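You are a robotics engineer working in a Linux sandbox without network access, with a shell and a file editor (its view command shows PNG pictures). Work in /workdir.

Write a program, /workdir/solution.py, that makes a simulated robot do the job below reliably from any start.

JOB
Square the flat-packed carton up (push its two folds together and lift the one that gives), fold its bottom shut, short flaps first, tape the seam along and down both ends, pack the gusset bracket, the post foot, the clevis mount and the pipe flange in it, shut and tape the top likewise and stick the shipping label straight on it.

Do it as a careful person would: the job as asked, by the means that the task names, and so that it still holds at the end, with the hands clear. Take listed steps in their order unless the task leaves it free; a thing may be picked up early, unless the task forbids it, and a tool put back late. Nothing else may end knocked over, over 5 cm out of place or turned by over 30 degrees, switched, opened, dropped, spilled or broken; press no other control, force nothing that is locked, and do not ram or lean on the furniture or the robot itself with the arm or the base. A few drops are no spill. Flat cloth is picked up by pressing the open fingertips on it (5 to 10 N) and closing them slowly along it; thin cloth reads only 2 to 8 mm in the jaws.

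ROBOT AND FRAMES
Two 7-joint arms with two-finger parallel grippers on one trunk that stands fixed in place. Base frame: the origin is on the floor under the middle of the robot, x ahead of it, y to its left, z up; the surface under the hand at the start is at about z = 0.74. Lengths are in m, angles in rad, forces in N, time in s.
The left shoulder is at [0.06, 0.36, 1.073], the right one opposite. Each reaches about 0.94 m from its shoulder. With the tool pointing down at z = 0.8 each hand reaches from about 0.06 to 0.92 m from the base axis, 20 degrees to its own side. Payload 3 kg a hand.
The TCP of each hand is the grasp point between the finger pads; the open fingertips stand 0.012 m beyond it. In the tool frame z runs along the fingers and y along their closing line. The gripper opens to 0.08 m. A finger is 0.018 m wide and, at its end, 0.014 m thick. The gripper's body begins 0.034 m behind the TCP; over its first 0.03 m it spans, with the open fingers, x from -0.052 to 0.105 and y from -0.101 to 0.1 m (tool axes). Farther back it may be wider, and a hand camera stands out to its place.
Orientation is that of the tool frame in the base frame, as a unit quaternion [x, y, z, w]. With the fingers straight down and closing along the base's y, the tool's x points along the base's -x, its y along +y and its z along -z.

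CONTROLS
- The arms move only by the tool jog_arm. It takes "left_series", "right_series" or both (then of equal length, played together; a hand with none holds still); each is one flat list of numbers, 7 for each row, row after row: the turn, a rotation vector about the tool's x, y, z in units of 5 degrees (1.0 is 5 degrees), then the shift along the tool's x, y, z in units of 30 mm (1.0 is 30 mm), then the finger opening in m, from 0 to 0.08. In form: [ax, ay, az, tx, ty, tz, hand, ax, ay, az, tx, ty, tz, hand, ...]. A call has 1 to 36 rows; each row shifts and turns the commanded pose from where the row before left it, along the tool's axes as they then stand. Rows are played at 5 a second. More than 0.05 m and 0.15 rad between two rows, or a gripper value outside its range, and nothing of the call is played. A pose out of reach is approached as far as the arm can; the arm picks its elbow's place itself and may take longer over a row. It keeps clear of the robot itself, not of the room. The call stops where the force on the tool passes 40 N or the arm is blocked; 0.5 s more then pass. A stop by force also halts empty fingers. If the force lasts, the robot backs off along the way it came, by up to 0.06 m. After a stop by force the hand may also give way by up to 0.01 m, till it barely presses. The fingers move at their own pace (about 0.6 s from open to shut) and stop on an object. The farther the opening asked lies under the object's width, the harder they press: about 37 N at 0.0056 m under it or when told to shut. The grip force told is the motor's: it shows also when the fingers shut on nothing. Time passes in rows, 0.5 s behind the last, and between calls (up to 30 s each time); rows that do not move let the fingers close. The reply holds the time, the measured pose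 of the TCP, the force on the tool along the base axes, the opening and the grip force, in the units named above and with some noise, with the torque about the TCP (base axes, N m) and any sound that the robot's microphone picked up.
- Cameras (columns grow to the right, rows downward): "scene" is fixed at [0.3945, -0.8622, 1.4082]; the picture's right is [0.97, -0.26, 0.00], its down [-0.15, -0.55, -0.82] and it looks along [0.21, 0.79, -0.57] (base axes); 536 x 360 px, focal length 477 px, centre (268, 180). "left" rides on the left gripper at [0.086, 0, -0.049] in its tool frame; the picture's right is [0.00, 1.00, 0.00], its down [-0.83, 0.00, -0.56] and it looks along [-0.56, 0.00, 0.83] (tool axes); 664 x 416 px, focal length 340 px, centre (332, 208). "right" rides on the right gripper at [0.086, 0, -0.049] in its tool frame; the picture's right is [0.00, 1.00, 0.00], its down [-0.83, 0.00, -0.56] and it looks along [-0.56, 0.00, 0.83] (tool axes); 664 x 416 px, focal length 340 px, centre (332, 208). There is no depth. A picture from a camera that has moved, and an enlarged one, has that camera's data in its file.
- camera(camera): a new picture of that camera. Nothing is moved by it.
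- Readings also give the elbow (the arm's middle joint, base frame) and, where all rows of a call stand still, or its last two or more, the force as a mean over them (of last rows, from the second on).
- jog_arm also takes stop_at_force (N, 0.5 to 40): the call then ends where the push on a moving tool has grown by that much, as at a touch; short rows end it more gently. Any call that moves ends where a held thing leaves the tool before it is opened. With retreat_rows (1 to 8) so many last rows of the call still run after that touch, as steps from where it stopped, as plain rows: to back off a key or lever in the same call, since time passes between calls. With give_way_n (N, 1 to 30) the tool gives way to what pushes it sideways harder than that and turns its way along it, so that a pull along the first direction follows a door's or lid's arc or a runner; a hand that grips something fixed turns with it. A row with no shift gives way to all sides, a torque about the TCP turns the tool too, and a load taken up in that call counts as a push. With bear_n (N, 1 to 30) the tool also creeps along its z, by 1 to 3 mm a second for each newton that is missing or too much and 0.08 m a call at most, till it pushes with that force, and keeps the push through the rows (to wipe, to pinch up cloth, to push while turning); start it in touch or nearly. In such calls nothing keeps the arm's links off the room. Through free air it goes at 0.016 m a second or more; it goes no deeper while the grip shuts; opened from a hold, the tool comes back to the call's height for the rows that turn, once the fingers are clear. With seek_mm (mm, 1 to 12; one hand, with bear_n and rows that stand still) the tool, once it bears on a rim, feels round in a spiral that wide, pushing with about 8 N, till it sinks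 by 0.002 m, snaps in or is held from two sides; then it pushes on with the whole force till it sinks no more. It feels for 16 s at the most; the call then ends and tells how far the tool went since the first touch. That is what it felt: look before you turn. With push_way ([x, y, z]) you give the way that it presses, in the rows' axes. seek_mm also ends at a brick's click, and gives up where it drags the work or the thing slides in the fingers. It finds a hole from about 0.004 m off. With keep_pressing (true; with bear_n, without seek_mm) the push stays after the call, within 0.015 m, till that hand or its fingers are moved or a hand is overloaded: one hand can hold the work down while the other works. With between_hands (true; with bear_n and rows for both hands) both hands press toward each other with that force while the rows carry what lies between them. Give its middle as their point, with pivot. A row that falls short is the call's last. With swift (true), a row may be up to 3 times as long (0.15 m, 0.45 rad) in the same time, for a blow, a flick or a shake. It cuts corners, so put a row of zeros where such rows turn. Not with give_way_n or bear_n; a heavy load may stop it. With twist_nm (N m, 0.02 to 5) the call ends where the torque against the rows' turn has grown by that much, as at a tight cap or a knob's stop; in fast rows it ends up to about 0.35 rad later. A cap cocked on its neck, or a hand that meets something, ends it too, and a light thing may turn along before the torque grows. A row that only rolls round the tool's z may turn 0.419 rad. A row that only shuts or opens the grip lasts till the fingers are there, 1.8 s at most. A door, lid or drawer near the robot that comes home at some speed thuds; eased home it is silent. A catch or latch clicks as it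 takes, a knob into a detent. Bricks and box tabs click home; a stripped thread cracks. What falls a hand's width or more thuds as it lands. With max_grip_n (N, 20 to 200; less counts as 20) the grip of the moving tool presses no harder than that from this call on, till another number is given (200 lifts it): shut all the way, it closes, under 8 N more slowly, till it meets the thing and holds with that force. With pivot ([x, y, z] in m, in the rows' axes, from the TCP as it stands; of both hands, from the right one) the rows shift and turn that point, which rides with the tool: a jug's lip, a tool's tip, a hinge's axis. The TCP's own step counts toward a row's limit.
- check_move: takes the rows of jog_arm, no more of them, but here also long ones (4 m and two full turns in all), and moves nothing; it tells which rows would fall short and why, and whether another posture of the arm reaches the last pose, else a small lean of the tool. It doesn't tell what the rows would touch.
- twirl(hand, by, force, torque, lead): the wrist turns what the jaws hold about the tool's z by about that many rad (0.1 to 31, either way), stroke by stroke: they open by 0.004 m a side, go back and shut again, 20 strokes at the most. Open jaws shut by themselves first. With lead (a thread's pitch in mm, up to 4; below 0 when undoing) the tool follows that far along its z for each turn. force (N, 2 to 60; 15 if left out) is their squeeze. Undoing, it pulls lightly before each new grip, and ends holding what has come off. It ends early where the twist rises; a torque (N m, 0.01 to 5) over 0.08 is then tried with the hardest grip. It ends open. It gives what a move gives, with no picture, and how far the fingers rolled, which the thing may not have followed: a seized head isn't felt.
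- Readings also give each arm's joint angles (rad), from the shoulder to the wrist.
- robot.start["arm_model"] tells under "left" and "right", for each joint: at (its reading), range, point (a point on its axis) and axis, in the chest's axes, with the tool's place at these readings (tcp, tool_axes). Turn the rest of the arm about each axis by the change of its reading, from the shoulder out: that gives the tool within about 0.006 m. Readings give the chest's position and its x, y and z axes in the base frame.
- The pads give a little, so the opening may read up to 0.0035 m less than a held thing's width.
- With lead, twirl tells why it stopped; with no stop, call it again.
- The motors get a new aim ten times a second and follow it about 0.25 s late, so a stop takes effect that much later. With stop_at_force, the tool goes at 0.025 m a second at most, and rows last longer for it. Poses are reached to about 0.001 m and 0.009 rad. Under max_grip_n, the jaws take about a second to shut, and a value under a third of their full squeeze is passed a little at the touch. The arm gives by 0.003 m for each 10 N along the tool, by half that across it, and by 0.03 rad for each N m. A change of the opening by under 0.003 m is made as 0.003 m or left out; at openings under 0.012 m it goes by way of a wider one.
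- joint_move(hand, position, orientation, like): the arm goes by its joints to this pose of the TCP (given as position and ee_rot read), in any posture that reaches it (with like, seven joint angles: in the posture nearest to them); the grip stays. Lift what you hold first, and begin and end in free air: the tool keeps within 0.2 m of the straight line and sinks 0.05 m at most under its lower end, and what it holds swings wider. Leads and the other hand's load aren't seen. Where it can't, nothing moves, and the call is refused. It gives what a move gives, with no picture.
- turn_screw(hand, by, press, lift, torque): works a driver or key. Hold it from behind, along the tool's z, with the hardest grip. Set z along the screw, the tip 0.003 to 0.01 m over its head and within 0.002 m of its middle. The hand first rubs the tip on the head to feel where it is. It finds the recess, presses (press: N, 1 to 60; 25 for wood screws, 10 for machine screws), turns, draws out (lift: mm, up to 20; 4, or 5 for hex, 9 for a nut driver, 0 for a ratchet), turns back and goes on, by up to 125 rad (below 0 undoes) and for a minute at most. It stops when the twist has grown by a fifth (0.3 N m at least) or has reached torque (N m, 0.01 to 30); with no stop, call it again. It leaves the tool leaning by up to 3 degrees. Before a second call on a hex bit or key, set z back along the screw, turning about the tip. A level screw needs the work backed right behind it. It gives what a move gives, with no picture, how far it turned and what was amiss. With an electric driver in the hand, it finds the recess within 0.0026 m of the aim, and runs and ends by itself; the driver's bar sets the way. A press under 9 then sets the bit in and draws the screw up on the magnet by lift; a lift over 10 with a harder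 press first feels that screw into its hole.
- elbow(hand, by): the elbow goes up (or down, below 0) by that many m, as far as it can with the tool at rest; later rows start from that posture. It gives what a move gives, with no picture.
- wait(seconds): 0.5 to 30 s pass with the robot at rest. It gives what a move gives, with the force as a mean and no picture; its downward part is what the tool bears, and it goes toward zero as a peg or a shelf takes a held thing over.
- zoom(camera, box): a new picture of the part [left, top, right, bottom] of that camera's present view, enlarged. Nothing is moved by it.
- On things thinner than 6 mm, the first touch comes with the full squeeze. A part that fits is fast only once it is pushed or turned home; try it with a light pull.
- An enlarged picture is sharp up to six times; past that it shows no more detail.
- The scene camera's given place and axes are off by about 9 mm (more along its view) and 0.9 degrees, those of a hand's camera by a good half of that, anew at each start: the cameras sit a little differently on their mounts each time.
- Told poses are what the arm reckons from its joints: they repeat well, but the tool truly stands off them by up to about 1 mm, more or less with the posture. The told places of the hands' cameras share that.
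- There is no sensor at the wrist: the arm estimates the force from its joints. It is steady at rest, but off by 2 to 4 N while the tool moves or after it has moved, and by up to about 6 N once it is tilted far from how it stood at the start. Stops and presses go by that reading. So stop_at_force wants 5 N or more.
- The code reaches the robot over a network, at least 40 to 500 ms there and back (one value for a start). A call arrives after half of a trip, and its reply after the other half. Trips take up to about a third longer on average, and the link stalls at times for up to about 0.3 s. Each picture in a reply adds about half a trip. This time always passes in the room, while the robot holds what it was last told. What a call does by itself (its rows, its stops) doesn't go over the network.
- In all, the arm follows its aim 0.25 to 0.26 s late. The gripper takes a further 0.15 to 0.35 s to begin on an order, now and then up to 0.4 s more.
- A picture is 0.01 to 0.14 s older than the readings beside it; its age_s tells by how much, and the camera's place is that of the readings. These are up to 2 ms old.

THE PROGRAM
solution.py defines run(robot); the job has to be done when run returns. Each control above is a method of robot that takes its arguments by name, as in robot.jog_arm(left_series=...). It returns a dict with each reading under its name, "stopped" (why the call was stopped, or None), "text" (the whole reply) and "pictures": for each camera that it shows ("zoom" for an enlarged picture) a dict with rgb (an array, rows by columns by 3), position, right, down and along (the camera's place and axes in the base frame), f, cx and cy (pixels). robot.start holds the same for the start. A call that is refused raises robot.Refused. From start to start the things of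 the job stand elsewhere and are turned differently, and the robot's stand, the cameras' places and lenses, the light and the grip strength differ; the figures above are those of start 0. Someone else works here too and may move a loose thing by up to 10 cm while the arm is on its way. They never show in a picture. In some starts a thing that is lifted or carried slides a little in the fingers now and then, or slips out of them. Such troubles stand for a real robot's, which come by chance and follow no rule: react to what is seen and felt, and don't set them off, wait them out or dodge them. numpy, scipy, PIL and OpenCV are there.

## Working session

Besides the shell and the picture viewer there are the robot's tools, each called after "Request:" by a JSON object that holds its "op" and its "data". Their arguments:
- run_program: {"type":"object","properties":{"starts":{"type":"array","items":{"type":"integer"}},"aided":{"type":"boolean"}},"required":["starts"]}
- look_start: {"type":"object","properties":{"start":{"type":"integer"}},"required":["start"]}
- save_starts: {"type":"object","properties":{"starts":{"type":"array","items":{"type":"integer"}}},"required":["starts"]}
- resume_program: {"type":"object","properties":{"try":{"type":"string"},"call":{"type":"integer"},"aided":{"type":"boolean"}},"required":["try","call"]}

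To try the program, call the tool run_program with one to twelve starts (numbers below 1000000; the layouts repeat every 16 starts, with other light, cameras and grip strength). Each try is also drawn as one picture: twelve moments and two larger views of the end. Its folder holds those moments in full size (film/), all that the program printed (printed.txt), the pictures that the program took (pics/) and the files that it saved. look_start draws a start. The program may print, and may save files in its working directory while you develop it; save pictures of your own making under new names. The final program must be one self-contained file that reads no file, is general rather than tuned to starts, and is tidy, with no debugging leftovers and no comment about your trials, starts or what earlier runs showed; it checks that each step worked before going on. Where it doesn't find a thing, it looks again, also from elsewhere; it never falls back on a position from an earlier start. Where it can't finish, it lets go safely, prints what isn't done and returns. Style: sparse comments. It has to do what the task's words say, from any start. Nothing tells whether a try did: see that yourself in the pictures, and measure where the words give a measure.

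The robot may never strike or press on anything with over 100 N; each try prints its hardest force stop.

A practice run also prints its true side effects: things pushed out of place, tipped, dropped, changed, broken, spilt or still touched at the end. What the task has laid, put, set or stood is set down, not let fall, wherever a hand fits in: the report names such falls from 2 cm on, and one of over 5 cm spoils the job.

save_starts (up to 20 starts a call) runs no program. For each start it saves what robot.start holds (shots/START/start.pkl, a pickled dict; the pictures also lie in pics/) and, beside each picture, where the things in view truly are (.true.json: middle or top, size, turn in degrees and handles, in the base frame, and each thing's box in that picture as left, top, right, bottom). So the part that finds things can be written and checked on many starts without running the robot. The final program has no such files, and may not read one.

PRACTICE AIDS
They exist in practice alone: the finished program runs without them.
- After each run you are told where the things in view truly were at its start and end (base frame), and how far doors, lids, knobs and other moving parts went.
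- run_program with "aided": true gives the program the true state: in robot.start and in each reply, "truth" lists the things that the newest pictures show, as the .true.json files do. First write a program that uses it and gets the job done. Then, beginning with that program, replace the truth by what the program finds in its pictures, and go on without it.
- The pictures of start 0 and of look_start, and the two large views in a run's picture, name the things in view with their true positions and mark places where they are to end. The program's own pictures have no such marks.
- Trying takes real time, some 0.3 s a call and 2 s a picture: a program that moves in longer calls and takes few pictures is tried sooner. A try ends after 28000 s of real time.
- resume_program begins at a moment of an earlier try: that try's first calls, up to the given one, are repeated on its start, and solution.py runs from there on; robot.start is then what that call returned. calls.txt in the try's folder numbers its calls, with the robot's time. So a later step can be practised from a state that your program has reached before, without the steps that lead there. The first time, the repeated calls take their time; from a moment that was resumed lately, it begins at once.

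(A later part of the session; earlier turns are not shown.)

```bash
cd /workdir; sed -n 305,546p src/40_job.py
```

```text
    def slide_flat(self):
        """Draws the flat carton under the fingertips to where both its folds are free."""
        hands, goal = self.hands, self.opening_place
        start, end = at_height(flat_middle(self.lying), TABLE + .027), at_height(flat_middle(goal), TABLE + .027)
        yaw = self.lying[2] + 90
        hands.withdraw()
        hands.above(right=(start, down(yaw), .08))
        hands.go(right=(start + .02 * Z,))
        hands.go(right=(start,), step=.008)
        hands.go(right=[(start,)] * 4, bear=10)
        start = hands.aim['right'][0]
        end[2] = start[2]
        hands.go(right=[(start + (end - start) * .7,), (end, down(goal[2] + 90))], step=.012, turn=4, bear=10)
        hands.go(right=(hands.aim['right'][0] + .03 * Z,), step=.01)
        self.look_at_lying(vec(*goal, 2))

    def unfold(self):
        """Pushes the folds together and lifts the right one, past square, as the card springs back."""
        hands, turn = self.hands, rot(Z, self.lying[2] + 90)
        fold = at_height(self.lying, TABLE)

        def poses(corner, squeeze=.012, lift=0.):
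            tilt = np.clip(corner - 42, 11, 33)
            left = vec(0, -squeeze / 2, max(.004, .0015 + .018 * sin(tilt)) + lift)
            right = vec(0, .001 + squeeze / 2 - LONG - SHORT * cos(corner), .0093 + SHORT * sin(corner) + lift)
            return (by_tip(fold + turn @ left, turn @ rot(X, -tilt) @ down(-90), vec(-.009, 0, .012), .05),
                    by_tip(fold + turn @ right, turn @ rot(X, 18) @ down(-90), vec(.009, 0, .012), .05))

        def go(step, *way):
            hands.go(step=step, **dict(zip(HANDS, map(list, zip(*way)))))

        hands.above(**dict(zip(HANDS, poses(0, -.016))))
        go(.045, poses(0, -.016, .03))
        go(.008, poses(0, -.016))
        go(.005, poses(0))
        go(.012, *[poses(corner, lift=np.clip(corner - 32, 0, 8) * .0004) for corner in [*range(4, 85, 4), *range(78, 31, -6)]])
        hands.go(step=.02, **{hand: (hands.aim[hand][0] + turn @ vec(0, .02 * side, .01),) for hand, side in SIDE.items()})
        self.look_at_lying(vec(*self.lying[:3], 36))

    def open_up(self):
        for _ in range(3):
            if apart(self.lying, self.opening_place) < .02 and abs(self.lying[2] - self.opening_place[2]) < 6:
                break
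            self.slide_flat()
        try:
            self.unfold()
        except Trouble:
            self.look_at_lying(vec(*self.lying[:3], 20))
            raise
        if self.lying[3] < 25:
            raise Trouble('the carton has not opened')

    def stand_up(self):
        """Takes the carton by the upper of its bottom flaps and stands it bottom up on the work place."""
        hands, (_, _, yaw, corner) = self.hands, self.lying
        along, depth = along_fold(self.lying), rot(Z, yaw) @ Y
        point = (at_height(self.lying, TABLE + 1.5 * BOARD + SHORT * sin(corner) + .012)
                 + along * (SHORT * cos(corner) + LONG / 2 - .04) - depth * (HALF_WALL + .055))
        axes = rot(Z, yaw) @ rot(X, 62) @ down()
        hands.above(right=(point - .05 * depth, axes, .07))
        hands.go(right=(point - .055 * depth + .005 * Z,))
        hands.go(right=[(point - .005 * Z,), (point, axes, .035)], step=.02)
        hands.grip(right=0)
        try:
            if not hands.holds('right', BOARD):
                raise Trouble('the flap is not gripped')
            goal = self.work + rot(Z, WORK_YAW) @ vec(SHORT * cos(corner) / 2 - .04, SHORT * sin(corner) / 2, TABLE + .232)
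            hands.go(right=[(point + .08 * Z,), (point + .17 * Z, rot(Z, yaw) @ rot(X, 35) @ down()),
                            (goal + .04 * Z, down(WORK_YAW))], step=.025, turn=6)
            hands.go(right=(goal - .015 * Z,), step=.006, feel=6)
        finally:
            hands.grip(right=.05)
            hands.go(right=(hands.aim['right'][0] - .07 * hands.aim['right'][1][:, 2],))
        self.look_at_box(Box(0, *self.work[:2], WORK_YAW, corner))

    def shear(self):
        """Holds the two short flaps and bends the corners past square and back."""
        hands, box = self.hands, self.box

        def pose(hand, share, corner, lean=10, out=.056, opening=0.):
            side, yaw = -SIDE[hand], box.yaw + (WORK_YAW - 4 - box.yaw) * share
            turn = rot(Z, yaw + corner - 90)
            point = (box.centre + (self.work - box.centre) * share + rot(Z, yaw) @ vec(side * LONG / 2, 0, box.rim - BOARD)
                     + turn @ vec(side * (BOARD / 2 + out * sin(lean)), 0, out * cos(lean)))
            return point, turn @ rot(Y, side * lean) @ down(90 * side), opening

        def go(step, *way):
            hands.go(step=step, turn=6, **{hand: [pose(hand, *point) for point in way] for hand in HANDS})

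        hands.above(**{hand: pose(hand, 0, box.corner, 0, .15, .05) for hand in reversed(HANDS)})
        go(.025, (0, box.corner, 0, .056, .05))
        try:
            go(.02, (0, box.corner, 0, .056, .02), *[(0, box.corner, 0)] * 2, (0, box.corner))
            if not all(hands.holds(hand, BOARD) for hand in HANDS):
                raise Trouble('the short flaps are not gripped')
            go(.02, *[(share, box.corner + (130 - box.corner) * share) for share in np.linspace(0, 1, 13)])
            go(.002, *[(1, 142)] * 3)
            go(.02, *[(1, corner) for corner in np.linspace(142, 94, 7)])
        finally:
            hands.grip(left=.04, right=.04)
        go(.02, (1, 94, 10, .13, .04))

    def out_of_square(self, pictures=None):
        box = self.box
        return ((not 86 < box.corner < 98 or apart(box.centre, self.work) > .025 or abs(box.yaw - WORK_YAW) > 7)
                and 'the carton does not stand square on the work place')

    def bend_square(self):
        self.work_on_box(self.shear, lambda: [Box(0, *self.work[:2], WORK_YAW, 90, *self.box.values()[4:]), self.box],
                         self.out_of_square)

    def square_up(self):
        self.attempt(self.open_up)
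        self.attempt(self.stand_up)
        self.bend_square()

    # ------------------------------------------------------------ the flaps

    def spread(self, sides, far):
        """Bends two opposite flaps outward so far that they stay out of the hands' way."""
        hands, box = self.hands, self.box

        def poses(angle, out, gap=0., lean=15):
            return {hand: box.on_flap(side, max(0, box.flaps[side]) if angle is None else angle, out, gap,
                                      lean * (.6 if side == FAR else 1) if side != BACK else min(lean, 13), face=-1) for hand, side in zip(HANDS, sides)}

        def go(step, *way):
            hands.go(step=step, **{hand: [point[hand] for point in way] for hand in HANDS})

        hands.above(**poses(None, .15, .01, 18))
        go(.03, poses(None, .11, .006, 18), poses(None, .058, .006, 18))
        go(.012, *[poses(-angle, .055, lean=15 + max(0, angle - 90) / 4) for angle in np.linspace(0, far, 14)])
        go(.02, *[poses(-angle, .055) for angle in (100, 80, 50, 30)], poses(-10, .15, lean=20))

    def fold_short_flaps(self):
        hands, box = self.hands, self.box
        ways = {}
        for hand, side, lean in (('left', NEAR, 24), ('right', FAR, 14)):
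            def pose(angle, out, more=0.):
                return box.on_flap(side, angle, under_flap(angle, lean, out) + more, lean=lean)
            first = min(box.flaps[side], 20) - np.interp(box.flaps[side], (-69, 0), (7, 14))
            ways[hand] = ([pose(first, .065, .025), pose(first, .065, .003)],
                          [pose(angle, .06 - max(angle, 0) * .00012) for angle in np.linspace(first, 120, 18)],
                          [pose(angle, .047) for angle in (90, 65, 40)] + [pose(10, .15)])
        hands.above(**{hand: way[0][0] for hand, way in ways.items()})
        for k, step in enumerate((.03, .012, .02)):
            hands.go(step=step, **{hand: way[k] for hand, way in ways.items()})

    def fold_long_flaps(self):
        """The left hand holds the short flaps under the front one, then folds the back one and stays on the seam."""
        hands, box = self.hands, self.box

        def front(angle, out=.06, more=0.):
            return box.on_flap(FRONT, angle, under_flap(angle, 32, out) + more, lean=32, along=-.06, opening=.04)

        def back(angle, out=.06, more=0., gap=0.):
            lean = np.interp(angle, (0, 80), (22, 0))
            axes = rot(Z, box.yaw) @ rot(X, -lean) @ rot(Y, -20) @ down()
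            point, upright, _ = box.on_flap(BACK, angle, under_flap(angle, lean, out) + more, gap, along=-.075)
            return by_tip(point + upright @ PAD, axes, PAD + .032 * Y, .05)

        def behind(pose, side):
            first = min(box.flaps[side], 10) - 7
            return [pose(first + 16, more=.05), pose(first, more=.02), pose(first, more=.003)]

        def arc(pose, side, end):
            return [pose(angle, .066 - max(0, angle + 20) * .00022) for angle in np.linspace(min(box.flaps[side], 10) - 5, end, 15)]

        def over(along, across, above):
            return by_tip(box.at(along, across, above), down(box.yaw - 90), PAD, .08)

        hands.above(right=front(-25, .2), left=over(0, .048, .15))
        hands.go(step=.03, left=over(0, .048, .07 if box.flaps[BACK] < 0 else .1), right=behind(front, FRONT))
        if box.flaps[BACK] < 0:
            hands.go(step=.008, left=over(0, .048, .0055))
        hands.go(step=.012, right=arc(front, FRONT, 60))
        hands.go(step=.02, left=[over(0, .055, .09), over(-.02, .14, .13)], right=[front(60, .049), front(75, .045)])
        hands.go(step=.004, right=front(85, .043))
        hands.go(step=.03, left=[back(-30, .17)] + behind(back, BACK))
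        hands.go(step=.012, left=arc(back, BACK, 75))
        hands.go(step=.004, left=[back(85, .045), back(90, .045, gap=-.004)])
        hands.go(step=.02, right=[front(60), front(0, .15)])

    def spread_until(self, sides, far):
        self.work_on_box(lambda: self.spread(sides, far), lambda: [self.box.having(-far / 2, *sides), self.box],
                         lambda _: max(self.box.flaps[side] for side in sides) > 20 - far / 2 and 'a flap is not spread')

    def shut_short_flaps(self):
        self.work_on_box(self.fold_short_flaps, lambda: [self.box.having(60, NEAR, FAR), self.box],
                         lambda _: min(self.box.flaps[NEAR], self.box.flaps[FAR]) < 30 and 'a short flap is not folded')

    # ------------------------------------------------------------ taping

    def look_for_gun(self):
        near = ('right', at_height(self.gun, 1.1) - .14 * X, at_height(self.gun, TABLE), 0)
        self.gun = self.seek('tape gun', find_gun, [near] + RIGHT_VIEWS + [WORK_VIEW])

    def gun_grip(self, place):
        pose = placed([GUN_GRIP], *place)[0], down(place[2]) @ rot(Y, GUN_TILT), .05
        return shifted(pose, np.clip(.002 - headroom(relief(self.crates, []), pose), 0, .012) * Z, .05)

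    def take_gun(self):
        """Gives the roller's place in the frame of a tool that stands square to the gun."""
        hands = self.hands
        self.look_for_gun()
        pose = self.gun_grip(self.gun)
        hands.swing('right', at_height(pose[0], 1.02), pose[1])
        hands.go(right=[shifted(pose, .1 * Z, .08)] * 3)
        place, found = refit(GUN_RED, self.gun, [hands.picture('right')], Picture.scarlet)
        if found < .35 or apart(place, self.gun) > .012:
            raise Trouble('the tape gun is not where it was')
        self.gun, pose = place, self.gun_grip(place)
        hands.go(right=shifted(pose, .04 * Z, .05))
        hands.go(right=pose, step=.01, feel=10)
        hands.grip(right=0)
        if not hands.holds('right', HANDLE):
            hands.grip(right=.05)
            raise Trouble('the tape gun is not gripped')
        if self.gun_rest is None:
            self.gun_rest = place
        return down(place[2]).T @ (placed([GUN_ROLLER], *place)[0] - hands.aim['right'][0])

    def raise_gun(self, roller):
        """Brings the gun roller down over the carton's far end and gives its droop in the fingers."""
        hands, box = self.hands, self.box
        hands.go(right=(hands.aim['right'][0] + .22 * Z,), step=.03)
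        hands.go(right=[(box.at(.11, 0, .07), rot(Z, box.yaw) @ frame(Y, X))] * 3, tip=roller, turn=6)
        droop = gun_droop(hands.picture('right'))
        if not hands.holds('right', HANDLE) or droop is None or not -24 < droop < 14:
            raise Trouble('the tape gun has slipped')
        return droop

    def run_tape(self, roller, droop):
        """Up the far wall, along the seam and down the near wall, where tilting the gun cuts the tape."""
        hands, box = self.hands, self.box
        ahead, shift, roller = rot(Z, box.yaw) @ X, np.zeros(3), rot(Y, droop) @ roller
        grip, width = hands.reply['right_finger_force'], hands.opening('right')

        def roll(step, *way):
            hands.go(right=[(box.at(along, 0, above) + shift, rot(Z, box.yaw) @ rot(Y, -lean) @ frame(Y, X) @ rot(Y, -droop))
                            for along, above, lean in way], tip=roller, step=step, turn=4 if step < .02 else 6)
```

```bash
cd /workdir; cat src/20_vision.py src/25_things.py src/28_box.py
```

```text
# ---------------------------------------------------------------- pictures and outline fitting

class Camera:
    """What is learned about a camera: its colour of the bare table and its error (shift, turn, its arm's offset)."""
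    SPREAD = .005, .005, .009, .007, .007, .007, .0012, .0012

    def __init__(self):
        self.mount = np.zeros(8)
        self.tint = None


class Picture:
    def __init__(self, shot, camera):
        self.camera = camera
        self.rgb = shot['rgb']
        self.focal, self.centre = shot['f'], vec(shot['cx'], shot['cy']) - .5
        self.told = vec(*shot['position']), np.column_stack([shot['right'], shot['down'], shot['along']])
        smooth = cv2.GaussianBlur(self.rgb.astype('f4'), (0, 0), .8)
        log, clipped = np.log(smooth + 6), ramp(smooth, 243, 250)
        self.light, warm, red = log[..., 1], log[..., 0] - log[..., 2], log[..., 0] - log[..., 1]
        if camera.tint is None:
            camera.tint = self.table_tint(warm, red, clipped.max(axis=2))
        warm, self.red = warm - camera.tint[0], red - camera.tint[1]
        # Where the table is overexposed it reads too pale.
        table_blue = np.percentile(smooth[..., 2][abs(warm) <= max(.04, abs(warm).min())], 90)
        warm += clipped[..., 0] * np.maximum(.45 * warm - 1.45 * self.red, 0)
        self.warm = warm + clipped[..., 1] * ramp(smooth[..., 2] / table_blue, 1.3, 1.2) * np.maximum(-warm, 0)

    def table_tint(self, warm, red, clipped):
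        """The palest of the common colours where the table must be; the other one is the card's."""
        pixels = self.project(block(np.arange(.56, .76, .003), np.arange(-.65, .3, .003), [TABLE]))
        warm, red, clipped, light = (self.sample(image, pixels[self.shows(pixels)]) for image in (warm, red, clipped, self.light))
        pale = (light > np.percentile(light, 90) - .5) & (warm > -.2) & (clipped < .5)
        pale &= warm < np.percentile(warm[pale], 15) + .2
        count, bins = np.histogram(warm[pale], np.arange(-.2, .5, .01))
        table = pale & (abs(warm - bins[np.convolve(count, [1, 2, 3, 2, 1], 'same').argmax()] - .005) < .03)
        return float(np.median(warm[table])), float(np.median(red[table]))

    def pose(self):
        (position, axes), mount = self.told, self.camera.mount
        return position + axes @ mount[:3] + at_height(mount[6:], 0), axes @ Rotation.from_rotvec(mount[3:6]).as_matrix()

    def project(self, points):
        position, axes = self.pose()
        local = (points - position) @ axes
        return self.centre + self.focal * local[..., :2] / np.maximum(local[..., 2:], .01)

    def on_level(self, pixels, z):
        position, axes = self.pose()
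        flat = (np.asarray(pixels, float) - self.centre) / self.focal
        rays = flat @ axes[:, :2].T + axes[:, 2]
        return position + rays * (z - position[2]) / np.minimum(rays[..., 2:], -1e-3)

    def shows(self, pixels, margin=3):
        height, width = self.light.shape
        u, v = pixels[..., 0], pixels[..., 1]
        aside, below = np.moveaxis((pixels - self.centre) / self.focal, -1, 0)
        fingers = (below > .27) & (abs(aside) > .3) & (abs(aside) < .9)
        return (u > margin) & (u < width - margin) & (v > margin) & (v < height - margin) & ~fingers

    def sample(self, image, pixels):
        grid = np.atleast_2d(np.moveaxis(pixels, -1, 0)[0]).shape
        where = np.ascontiguousarray(pixels.reshape(*grid, 2), 'f4')
        values = cv2.remap(image, where, None, cv2.INTER_LINEAR, borderMode=cv2.BORDER_REPLICATE)
        return values.reshape(pixels.shape[:-1])

    def card(self):
        return ramp(self.warm, 0, .4) * ramp(self.red, .55, .4)

    def plain(self):
        return ramp(self.warm, .35, .05)

    def metal(self):
        return np.maximum(ramp(self.warm, 0, -.12) * ramp(self.warm, -.7, -.5), self.glare())

    def glare(self):
        return ramp(self.rgb.min(axis=2).astype('f4'), 240, 252)

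    def scarlet(self):
        return ramp(self.red - .55 * self.warm, .05, .3) * ramp(self.red, .2, .5)

    def blue(self):
        return ramp(self.warm, -.6, -.9)

    def bare(self):
        return ramp(abs(self.warm), .13, .04)

    def paper(self):
        usual = np.median(self.light[abs(self.warm) <= max(.04, abs(self.warm).min())])
        white = np.maximum(ramp(self.warm, 0, -.07) * ramp(np.exp(self.light - usual), .5, 1.3), self.glare())
        return cv2.morphologyEx(white.astype('f4'), cv2.MORPH_CLOSE, np.ones((5, 5)))


def ramp(values, zero, one):
    return np.clip((values - zero) / (one - zero), 0, 1)


def outline(picture, solids, spacing=4):
    """Points on the joint silhouette of convex solids: vertex pairs, shares between them, outward normals."""
    pixels = picture.project(np.vstack(solids))
    starts = np.cumsum([0] + [len(solid) for solid in solids])
    hulls = [a + cv2.convexHull(pixels[a:b].astype('f4'), returnPoints=False)[:, 0] for a, b in zip(starts, starts[1:])]
    first, second = np.concatenate(hulls), np.concatenate([np.roll(hull, -1) for hull in hulls])
    sides = pixels[second] - pixels[first]
    lengths = np.linalg.norm(sides, axis=1) + 1e-9
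    normals = np.column_stack([sides[:, 1], -sides[:, 0]]) / lengths[:, None]
    counts = np.diff(np.round(np.r_[0, np.cumsum(np.minimum(lengths, 900))] / spacing)).astype(int)
    side = np.repeat(np.arange(len(first)), counts)
    share = np.concatenate([(np.arange(n) + .5) / max(n, 1) for n in counts])
    points = pixels[first[side]] + sides[side] * share[:, None]
    beyond = (points + .02 * normals[side]) @ normals.T - np.sum(pixels[first] * normals, axis=1)
    cover = np.maximum.reduceat(beyond, np.cumsum([0] + [len(hull) for hull in hulls[:-1]]), axis=1)
    keep = (cover > 0).all(axis=1) & picture.shows(points)
    return first[side[keep]], second[side[keep]], share[keep, None], normals[side[keep]]


def find_edges(picture, image, points, normals, reach):
    """Along each normal, how far off the image steps down, and by how much."""
    steps = np.arange(-reach - 3, reach + 3.1, .5)
    profile = picture.sample(image, points[:, None] + normals[:, None] * steps[:, None])
    kernel = np.float32([[1, 1, 1, 1, .8, .5, 0, -.5, -.8, -1, -1, -1, -1]]) / 5.3
    drop = cv2.filter2D(profile, -1, kernel)
    best = 6 + (drop * np.exp(-.3 * (steps / reach) ** 2))[:, 6:-6].argmax(axis=1)
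    before, peak, after = (drop[np.arange(len(best)), best + k] for k in (-1, 0, 1))
    fine = np.clip((after - before) / np.maximum(4 * peak - 2 * before - 2 * after, 1e-6), -.5, .5)
    return steps[best] + .5 * fine, peak


def fit(shape, guess, spread, pictures, colour, reaches=(12, 8, 5, 3, 3), cameras=()):
    """Fits shape(*values) to the outlines in the pictures, and with it the mounts of the given cameras.

    Gives the values and the share of the outline that was found where they put it."""
    size = len(guess)
    prior = np.concatenate([guess] + [np.zeros(8) for _ in cameras])
    spread = np.concatenate([spread] + [Camera.SPREAD for _ in cameras])
    values = np.concatenate([guess] + [camera.mount for camera in cameras]).astype(float)
    images = [colour(picture) for picture in pictures]
    free = np.flatnonzero(spread)

    def positions(values, marks):
        for k, camera in enumerate(cameras):
            camera.mount = values[size + 8 * k:size + 8 * k + 8]
        corners = np.vstack(shape(*values[:size]))
        return [picture.project(corners[a] + (corners[b] - corners[a]) * share)
                for picture, (a, b, share, _) in zip(pictures, marks)]

    def across(values, marks):
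        return np.concatenate([np.sum(p * mark[3], axis=1) for p, mark in zip(positions(values, marks), marks)])

    found = 0.
    for reach in reaches:
        marks = [outline(picture, shape(*values[:size])) for picture in pictures]
        edges = [find_edges(picture, image, points, mark[3], reach) for picture, image, points, mark
                 in zip(pictures, images, positions(values, marks), marks) if len(points)]
        if not edges:
            return values[:size], 0.
        miss, strength = np.hstack(edges)
        now = across(values, marks)
        slopes = np.column_stack([across(values + np.eye(len(values))[k] * spread[k] / 100, marks) - now
                                  for k in free]) * 100
        change = np.zeros(len(free))
        for scale in (reach / 2, reach / 3, reach / 4, reach / 4):
            weight = ramp(strength, .15, .5) / (1 + ((miss - slopes @ change) / scale) ** 2) ** 2 / scale ** 2 / 4
            weighted = slopes.T * weight
            change = np.linalg.solve(weighted @ slopes + np.eye(len(free)),
                                     weighted @ miss - (values - prior)[free] / spread[free])
        values[free] += change * spread[free]
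        found = np.mean((strength > .25) & (abs(miss - slopes @ change) < 1.5))
        positions(values, marks)
    corners = np.vstack(shape(*values[:size]))
    return values[:size], found * max(picture.shows(picture.project(corners)).mean() for picture in pictures)


def rough_fit(shape, guess, spans, pictures, colour):
    """Varies one value after another within its span until the shape covers the colour best."""
    images = [cv2.resize(colour(picture) - .5, None, fx=.5, fy=.5, interpolation=cv2.INTER_AREA) for picture in pictures]

    def cover(values):
        total, solids = 0., shape(*values)
        for picture, image in zip(pictures, images):
            mask = np.zeros(image.shape, 'u1')
            for solid in solids:
                cv2.fillConvexPoly(mask, cv2.convexHull((picture.project(solid) * 4).astype('i4')), 1, shift=3)
            total += image[mask > 0].sum()
        return total - 25 * np.sum(abs(values - guess)[free] / np.array(spans)[free])

    values, free = np.array(guess, float), np.flatnonzero(spans)
    for scale in (1, .6, .3, .15):
        for k in free:
            values = max((values + np.eye(len(values))[k] * spans[k] * scale * n for n in np.linspace(-1, 1, 9)), key=cover)
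    return values


CELL = .003
MAP = np.stack(np.meshgrid(np.arange(.2, 1.1, CELL), np.arange(-.9, .6, CELL), indexing='ij'), -1)


def cell(points):
    index = np.round((points[..., :2] - MAP[0, 0]) / CELL).astype(int)
    return np.clip(index[..., 0], 0, MAP.shape[0] - 1), np.clip(index[..., 1], 0, MAP.shape[1] - 1)


def from_above(pictures, colour, z):
    """The pictures' colour laid on the level z; NaN where a picture doesn't show it."""
    layers = []
    for picture in pictures:
        pixels = picture.project(np.dstack([MAP, np.full(MAP.shape[:2], z)]))
        layers.append(np.ma.masked_where(~picture.shows(pixels), picture.sample(colour(picture), pixels)))
    return np.ma.array(layers)


def stencil(solids, origin, shape):
    mask = np.zeros(shape, 'u1')
    for solid in solids:
        corners = np.round((solid[:, 1::-1] - origin[::-1]) / CELL * 8).astype('i4')
        cv2.fillConvexPoly(mask, cv2.convexHull(corners), 1, shift=3)
    return mask


def search(pictures, colour, solids, z, yaws, count):
    """The likeliest places (x, y, yaw) of a flat outline on the level z."""
    view = from_above(pictures, colour, z).mean(axis=0).filled(0).astype('f4')
    radius = int(max(np.linalg.norm(solid[:, :2], axis=1).max() for solid in solids) / CELL)
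    rim = 3 + radius // 20
    half, brush = radius + rim + 2, np.ones((2 * rim + 1,) * 2)
    scores = []
    for yaw in yaws:
        mask = stencil(placed(solids, 0, 0, yaw), -vec(half, half) * CELL, (2 * half + 1,) * 2)
        inner, outer = mask - cv2.erode(mask, brush), cv2.dilate(mask, brush) - mask
        scores.append(cv2.filter2D(view, -1, inner / inner.sum() - outer / outer.sum()))
    best, places = np.max(scores, axis=0), []
    for _ in range(count):
        spot = np.unravel_index(best.argmax(), best.shape)
        if best[spot] < .25:
            break
        places.append(vec(*MAP[spot], yaws[np.argmax([score[spot] for score in scores])]))
        best[np.linalg.norm(MAP - MAP[spot], axis=2) < .04] = 0
    return places


# ---------------------------------------------------------------- the things and how they are found

LONG, SHORT, BOARD, HALF_WALL, FLAP = .21, .15, .0036, .0505, .075
NEAR, FAR, FRONT, BACK = 180, 0, -90, 90
SIDES = (NEAR, FAR, FRONT, BACK)
STRAIGHT, SHUT = (0, 0, 0, 0), (90, 90, 90, 90)
CRATE_TOP = TABLE + .075


def carton_solids(corner, upper, lower):
    """Walls and flaps round the tube's middle; a flap's angle is 0 in line with its wall and 90 when shut."""
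    slant, solids = vec(cos(corner), sin(corner), 0), []
    walls = ((-LONG / 2 * X, -slant, SHORT), (LONG / 2 * X, slant, SHORT),
             (-SHORT / 2 * slant, X, LONG), (SHORT / 2 * slant, -X, LONG))
    for (middle, along, length), top, bottom in zip(walls, upper, lower):
        axes = np.array([along, np.cross(along, Z), Z])
        hinge = HALF_WALL - (BOARD if length == SHORT else 0)
        solids.append(block((-length / 2, length / 2), (0, BOARD), (-hinge, hinge)) @ axes + middle)
        flap = block((BOARD - length / 2, length / 2 - BOARD), (-BOARD / 2, BOARD / 2), (0, FLAP))
        for end, angle in ((1, top), (-1, bottom)):
            solids.append((flap @ rot(X, -angle) + (0, BOARD / 2, hinge)) * (1, 1, end) @ axes + middle)
    return solids


def lying_carton(x, y, yaw, corner=2.):
    """(x, y) is the left fold; yaw points from it to the right fold."""
    along = vec(cos(yaw), sin(yaw), 0)
    middle = vec(x, y, TABLE + BOARD + SHORT / 2 * sin(corner)) + along * (LONG + SHORT * cos(corner)) / 2
    return [solid @ np.array([along, Z, np.cross(along, Z)]) + middle
            for solid in carton_solids(corner, STRAIGHT, STRAIGHT)]


def plate(length, width, height):
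    x, y = length / 2, width / 2
    return np.vstack([block((-x, x), (.002 - y, y - .002), (0, height)), block((.002 - x, x - .002), (-y, y), (0, height))])


def lug(y):
    rim = [(.015 * cos(a), .023 + .015 * sin(a)) for a in range(0, 181, 30)] + [(.015, 0), (-.015, 0)]
    return np.array([(x, y + side, z) for x, z in rim for side in (-.002, .002)])


class Kind:
    """A sort of part: its solids, the turn after which it looks the same, its grip and its place in the carton.

    The hand's yaw is the part's plus `across`; `tilt` raises the hand's camera over the carton's rim."""

    def __init__(self, solids, period, grip, width, across, slot, tilt):
        self.solids, self.period, self.grip, self.width = solids, period, vec(*grip), width
        self.across, self.slot, self.tilt = across, slot, tilt
        self.radius = np.linalg.norm(solids[0][:, :2], axis=1).max()

    def grip_pose(self, place, turn, tilt, rise, play):
        return placed([self.grip], *place)[0] + rise * Z, down(place[2] + turn) @ rot(Y, tilt), self.width + play


PARTS = {
    'post foot': Kind([plate(.07, .05, .004), block((-.014, .014), (-.014, .014), (0, .038))],
                      180, (0, 0, .038), .028, 90, (-.042, .04), 15),
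    'gusset bracket': Kind([plate(.06, .048, .003), block((-.03, -.027), (-.024, .024), (0, .038)),
                            np.vstack([block((-.027, .02), (-.0015, .0015), [0]), (-.027, 0, .034)])],
                           360, (-.0285, 0, .038), .048, 0, (.042, -.008), 10),
    'clevis mount': Kind([plate(.064, .044, .004), lug(-.012), lug(.012)],
                         180, (0, 0, .035), .028, 0, (.042, .035), 15),
    'pipe flange': Kind([cylinder(0, 0, .027, (0, .004)), cylinder(0, 0, .0133, (0, .036))],
                        0, (0, 0, .036), .027, 0, (-.042, -.018), 0),
}
GUN_HANDLE = np.vstack([block((-.149, -.025), (-.0277, -.0063), (.016, .042)),
                        block((-.149, -.025), (-.0237, -.0103), (.012, .046)),
                        block((-.1515, -.0225), (-.0237, -.0103), (.016, .042))])
GUN_RED = [GUN_HANDLE, cylinder(.0366, .0103, .0367, (.052, .053))]
GUN = [GUN_HANDLE, cylinder(.0366, .0103, .054, (0, .058)), block((-.045, .04), (-.035, .03), (0, .01)),
       np.vstack([cylinder(.141, -.05, .012, (0, .058)), block([.05], (-.045, .04), (0, .058))])]
GUN_GRIP, GUN_ROLLER, GUN_TILT, HANDLE = vec(-.034, -.017, .033), vec(.141, -.05, .029), 11, .022
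LABEL = [block((-.057, .057), (-.038, .038), (.0748, .075))]
FEEDER = [block((-.033, .085), (-.06, .06), (0, .075))] + LABEL


def refit(solids, place, pictures, colour, reaches=(10, 6, 4, 3, 3), turns=True):
    return fit(lambda *pose: placed(solids, *pose), place, (.02, .02, 20 * turns), pictures, colour, reaches)


def best_of(results, least):
    """The best fit's values, or None where none is good enough."""
    values, found = max(results, key=lambda result: result[1], default=(None, 0))
    return values if found >= least else None


def find_flat_carton(pictures, least=.7):
    sheet = [block((0, LONG + SHORT), (-.125, .125), [0])]
    places = search(pictures, Picture.card, sheet, TABLE + .008, range(-177, 0, 3), 1)
    return best_of([fit(lying_carton, place, (.02, .02, 5), pictures, Picture.card) for place in places], least)


def find_gun(pictures):
    places = search(pictures, Picture.scarlet, GUN_RED, TABLE + .048, range(-180, 180, 4), 2)
    return best_of([refit(GUN_RED, place, pictures, Picture.scarlet) for place in places], .6)


def gun_droop(picture):
    """How far the held gun has turned nose down in the fingers, from where its handle's edges converge."""
    rows = np.arange(150, 330, 3)
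    patches = cv2.connectedComponents((picture.scarlet() > .2).astype('u1'))[1][rows]
    handle = patches == np.bincount(patches[:, 270:400].ravel(), minlength=2)[1:].argmax() + 1
    widths = handle.shape[1] - handle.argmax(axis=1) - handle[:, ::-1].argmax(axis=1)
    slope, offset = np.polyfit(rows, widths, 1)
    if slope > -.05 or np.std(widths - slope * rows - offset) > 6:
        return None
    ray = (0, (-offset / slope - picture.centre[1]) / picture.focal, 1)
    ray = CAMERA_AXES @ Rotation.from_rotvec(picture.camera.mount[3:6]).apply(ray)
    return heading((-ray[0], ray[2]))


def find_label(pictures):
    places = search(pictures, Picture.paper, LABEL, TABLE + .075, range(-90, 90, 5), 4)
    return best_of([refit(LABEL, place, pictures, Picture.paper) for place in places], .55)


def find_parts(pictures, names, on_table):
    """Where the named parts stand; every metal patch on the table is tried as each of them."""
    tried = []
    for x, y, _ in search(pictures, Picture.metal, [cylinder(0, 0, .031, [0])], TABLE + .006, [0], 12):
        for name in names if on_table(x, y) else ():
            kind = PARTS[name]
            rough = [refit(kind.solids, (x, y, yaw), pictures, Picture.metal, (12, 7, 4), kind.period > 0)
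                     for yaw in range(0, kind.period or 1, 30)]
            tried.append((name, *refit(kind.solids, best_of(rough, 0), pictures, Picture.metal, (4, 3, 3), kind.period > 0)))
    found = {}
    for name, place, share in sorted(tried, key=lambda trial: -trial[2]):
        if share > .42 and name not in found and all(np.hypot(*(place - p)[:2]) > .035 for p in found.values()):
            found[name] = place
    return found


def find_edge(pictures):
    """The x of the table's front edge."""
    bare = from_above(pictures, Picture.bare, TABLE).min(axis=0).filled(0)[:, abs(MAP[0, :, 1] + .15) < .5]
    share = bare.mean(axis=1)
    return MAP[4 + np.argmax(share[5:] - share[:-5]) - 1, 0, 0]


def find_crates(pictures):
    """The cells of the map that are blue both at the crates' foot and at their rim."""
    foot, rim = (from_above(pictures, Picture.blue, z).min(axis=0).filled(1) > .4 for z in (TABLE, CRATE_TOP))
    return cv2.dilate(cv2.erode((foot & rim).astype('u1'), np.ones((3, 3))), np.ones((7, 7))) > 0


# ---------------------------------------------------------------- the standing carton and the room round it

PAD = vec(0, 0, .003)
FINGERTIP = vec(0, 0, .012)


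class Box:
    """The opened carton. It stands bottom up (0), on its end (1) or upright (2), by the quarter turns made."""

    def __init__(self, turns, x, y, yaw, corner=90., *flaps):
        self.turns, self.centre, self.yaw, self.corner = turns, vec(x, y, 0), yaw, corner
        self.flaps = dict(zip(SIDES, flaps or STRAIGHT))
        self.middle = TABLE + (FLAP + HALF_WALL, LONG / 2 + BOARD, HALF_WALL + BOARD / 2)[turns]
        self.rim = self.middle + HALF_WALL + .0008

    def values(self):
        return vec(*self.centre[:2], self.yaw, self.corner, *self.flaps.values())

    def having(self, angle, *sides):
        box = Box(self.turns, *self.values())
        box.flaps.update(dict.fromkeys(sides, angle))
        return box

    def solids(self):
        axes = rot(Z, self.yaw) @ rot(Y, -90 * (self.turns == 1))
        solids = carton_solids(self.corner, self.flaps.values(), SHUT if self.turns else STRAIGHT)
        return [solid @ axes.T + at_height(self.centre, self.middle) for solid in solids]

    def at(self, along, across, above=0.):
        return self.centre + rot(Z, self.yaw) @ vec(along, across, self.rim + above)

    def on_flap(self, side, angle, out, gap=0., lean=20, opening=.06, along=0., face=1):
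        """Both fingertips against a flap at this angle, `out` from its hinge, on its outer face (1) or inner (-1)."""
        turn = rot(Z, self.yaw + side + 180)
        half, lower = (LONG / 2, BOARD) if side in (NEAR, FAR) else (SHORT / 2, 0)
        point = vec(-half - BOARD / 2, along, self.rim - lower) + rot(Y, angle) @ vec(-face * (.012 + gap), 0, out)
        return by_tip(self.centre + turn @ point, turn @ rot(Y, -lean) @ down(), PAD, opening)


def tape_shows(picture, box, spots):
    """For each spot (along, above) on the carton's centre line, whether it is redder or shinier than the card beside it."""
    lanes = -.01, 0, .01, -.05, -.04, .04, .05
    pixels = picture.project(np.array([[box.at(along, across, above) for across in lanes] for along, above in spots]))
    samples = np.array([picture.sample(image, pixels) for image in (picture.red, picture.light, picture.warm)])
    red, light, warm = np.median(samples[..., :3], axis=2) - np.median(samples[..., 3:], axis=2)
    return (red + .15 * np.clip(light, 0, .25) > .05) | (warm > .16)


def under_flap(angle, lean, out):
    """How far from the hinge the fingertips must stay for the fingers to clear the edge of a spread flap."""
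    wedge = -angle - lean
    return max(out, FLAP - (.012 * cos(wedge) - .0085) / sin(wedge)) if wedge > 3 else out


def relief(crates, solids):
    """The heights of everything on the table, a little widened."""
    heights = np.where(crates, CRATE_TOP, TABLE)
    for solid in solids:
        heights = np.maximum(heights, stencil([solid], MAP[0, 0], heights.shape) * solid[:, 2].max())
    return cv2.dilate(heights, np.ones((3, 3)))


def hand_points(opening, margin=0.):
    """Points on the underside of a hand, in its tool frame."""
    across, both = np.linspace(-.1 - margin, .1 + margin, 21), vec(-1, 1)
    return np.vstack([block((-.022 - margin, 0, .022 + margin), across, [-.036]), block(both * (.033 + margin), across, (-.052, -.1)),
                      block([-.052 - margin], (-.017, 0, .017), [-.04]),
                      block((.06, .075, .09, .105 + margin), (-.022, 0, .022), (-.035, -.06, -.08)),
                      block((-.009, .009), np.outer(both, opening / 2 + vec(0, .007, .014 + margin)).ravel(), [.012]),
                      block((-.01, .01), both * (opening / 2 + .021 + margin), [-.02])])


def headroom(heights, pose, margin=.003):
    points = hand_points(pose[2], margin) @ pose[1].T + pose[0]
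    return np.min(points[:, 2] - heights[cell(points)])
```

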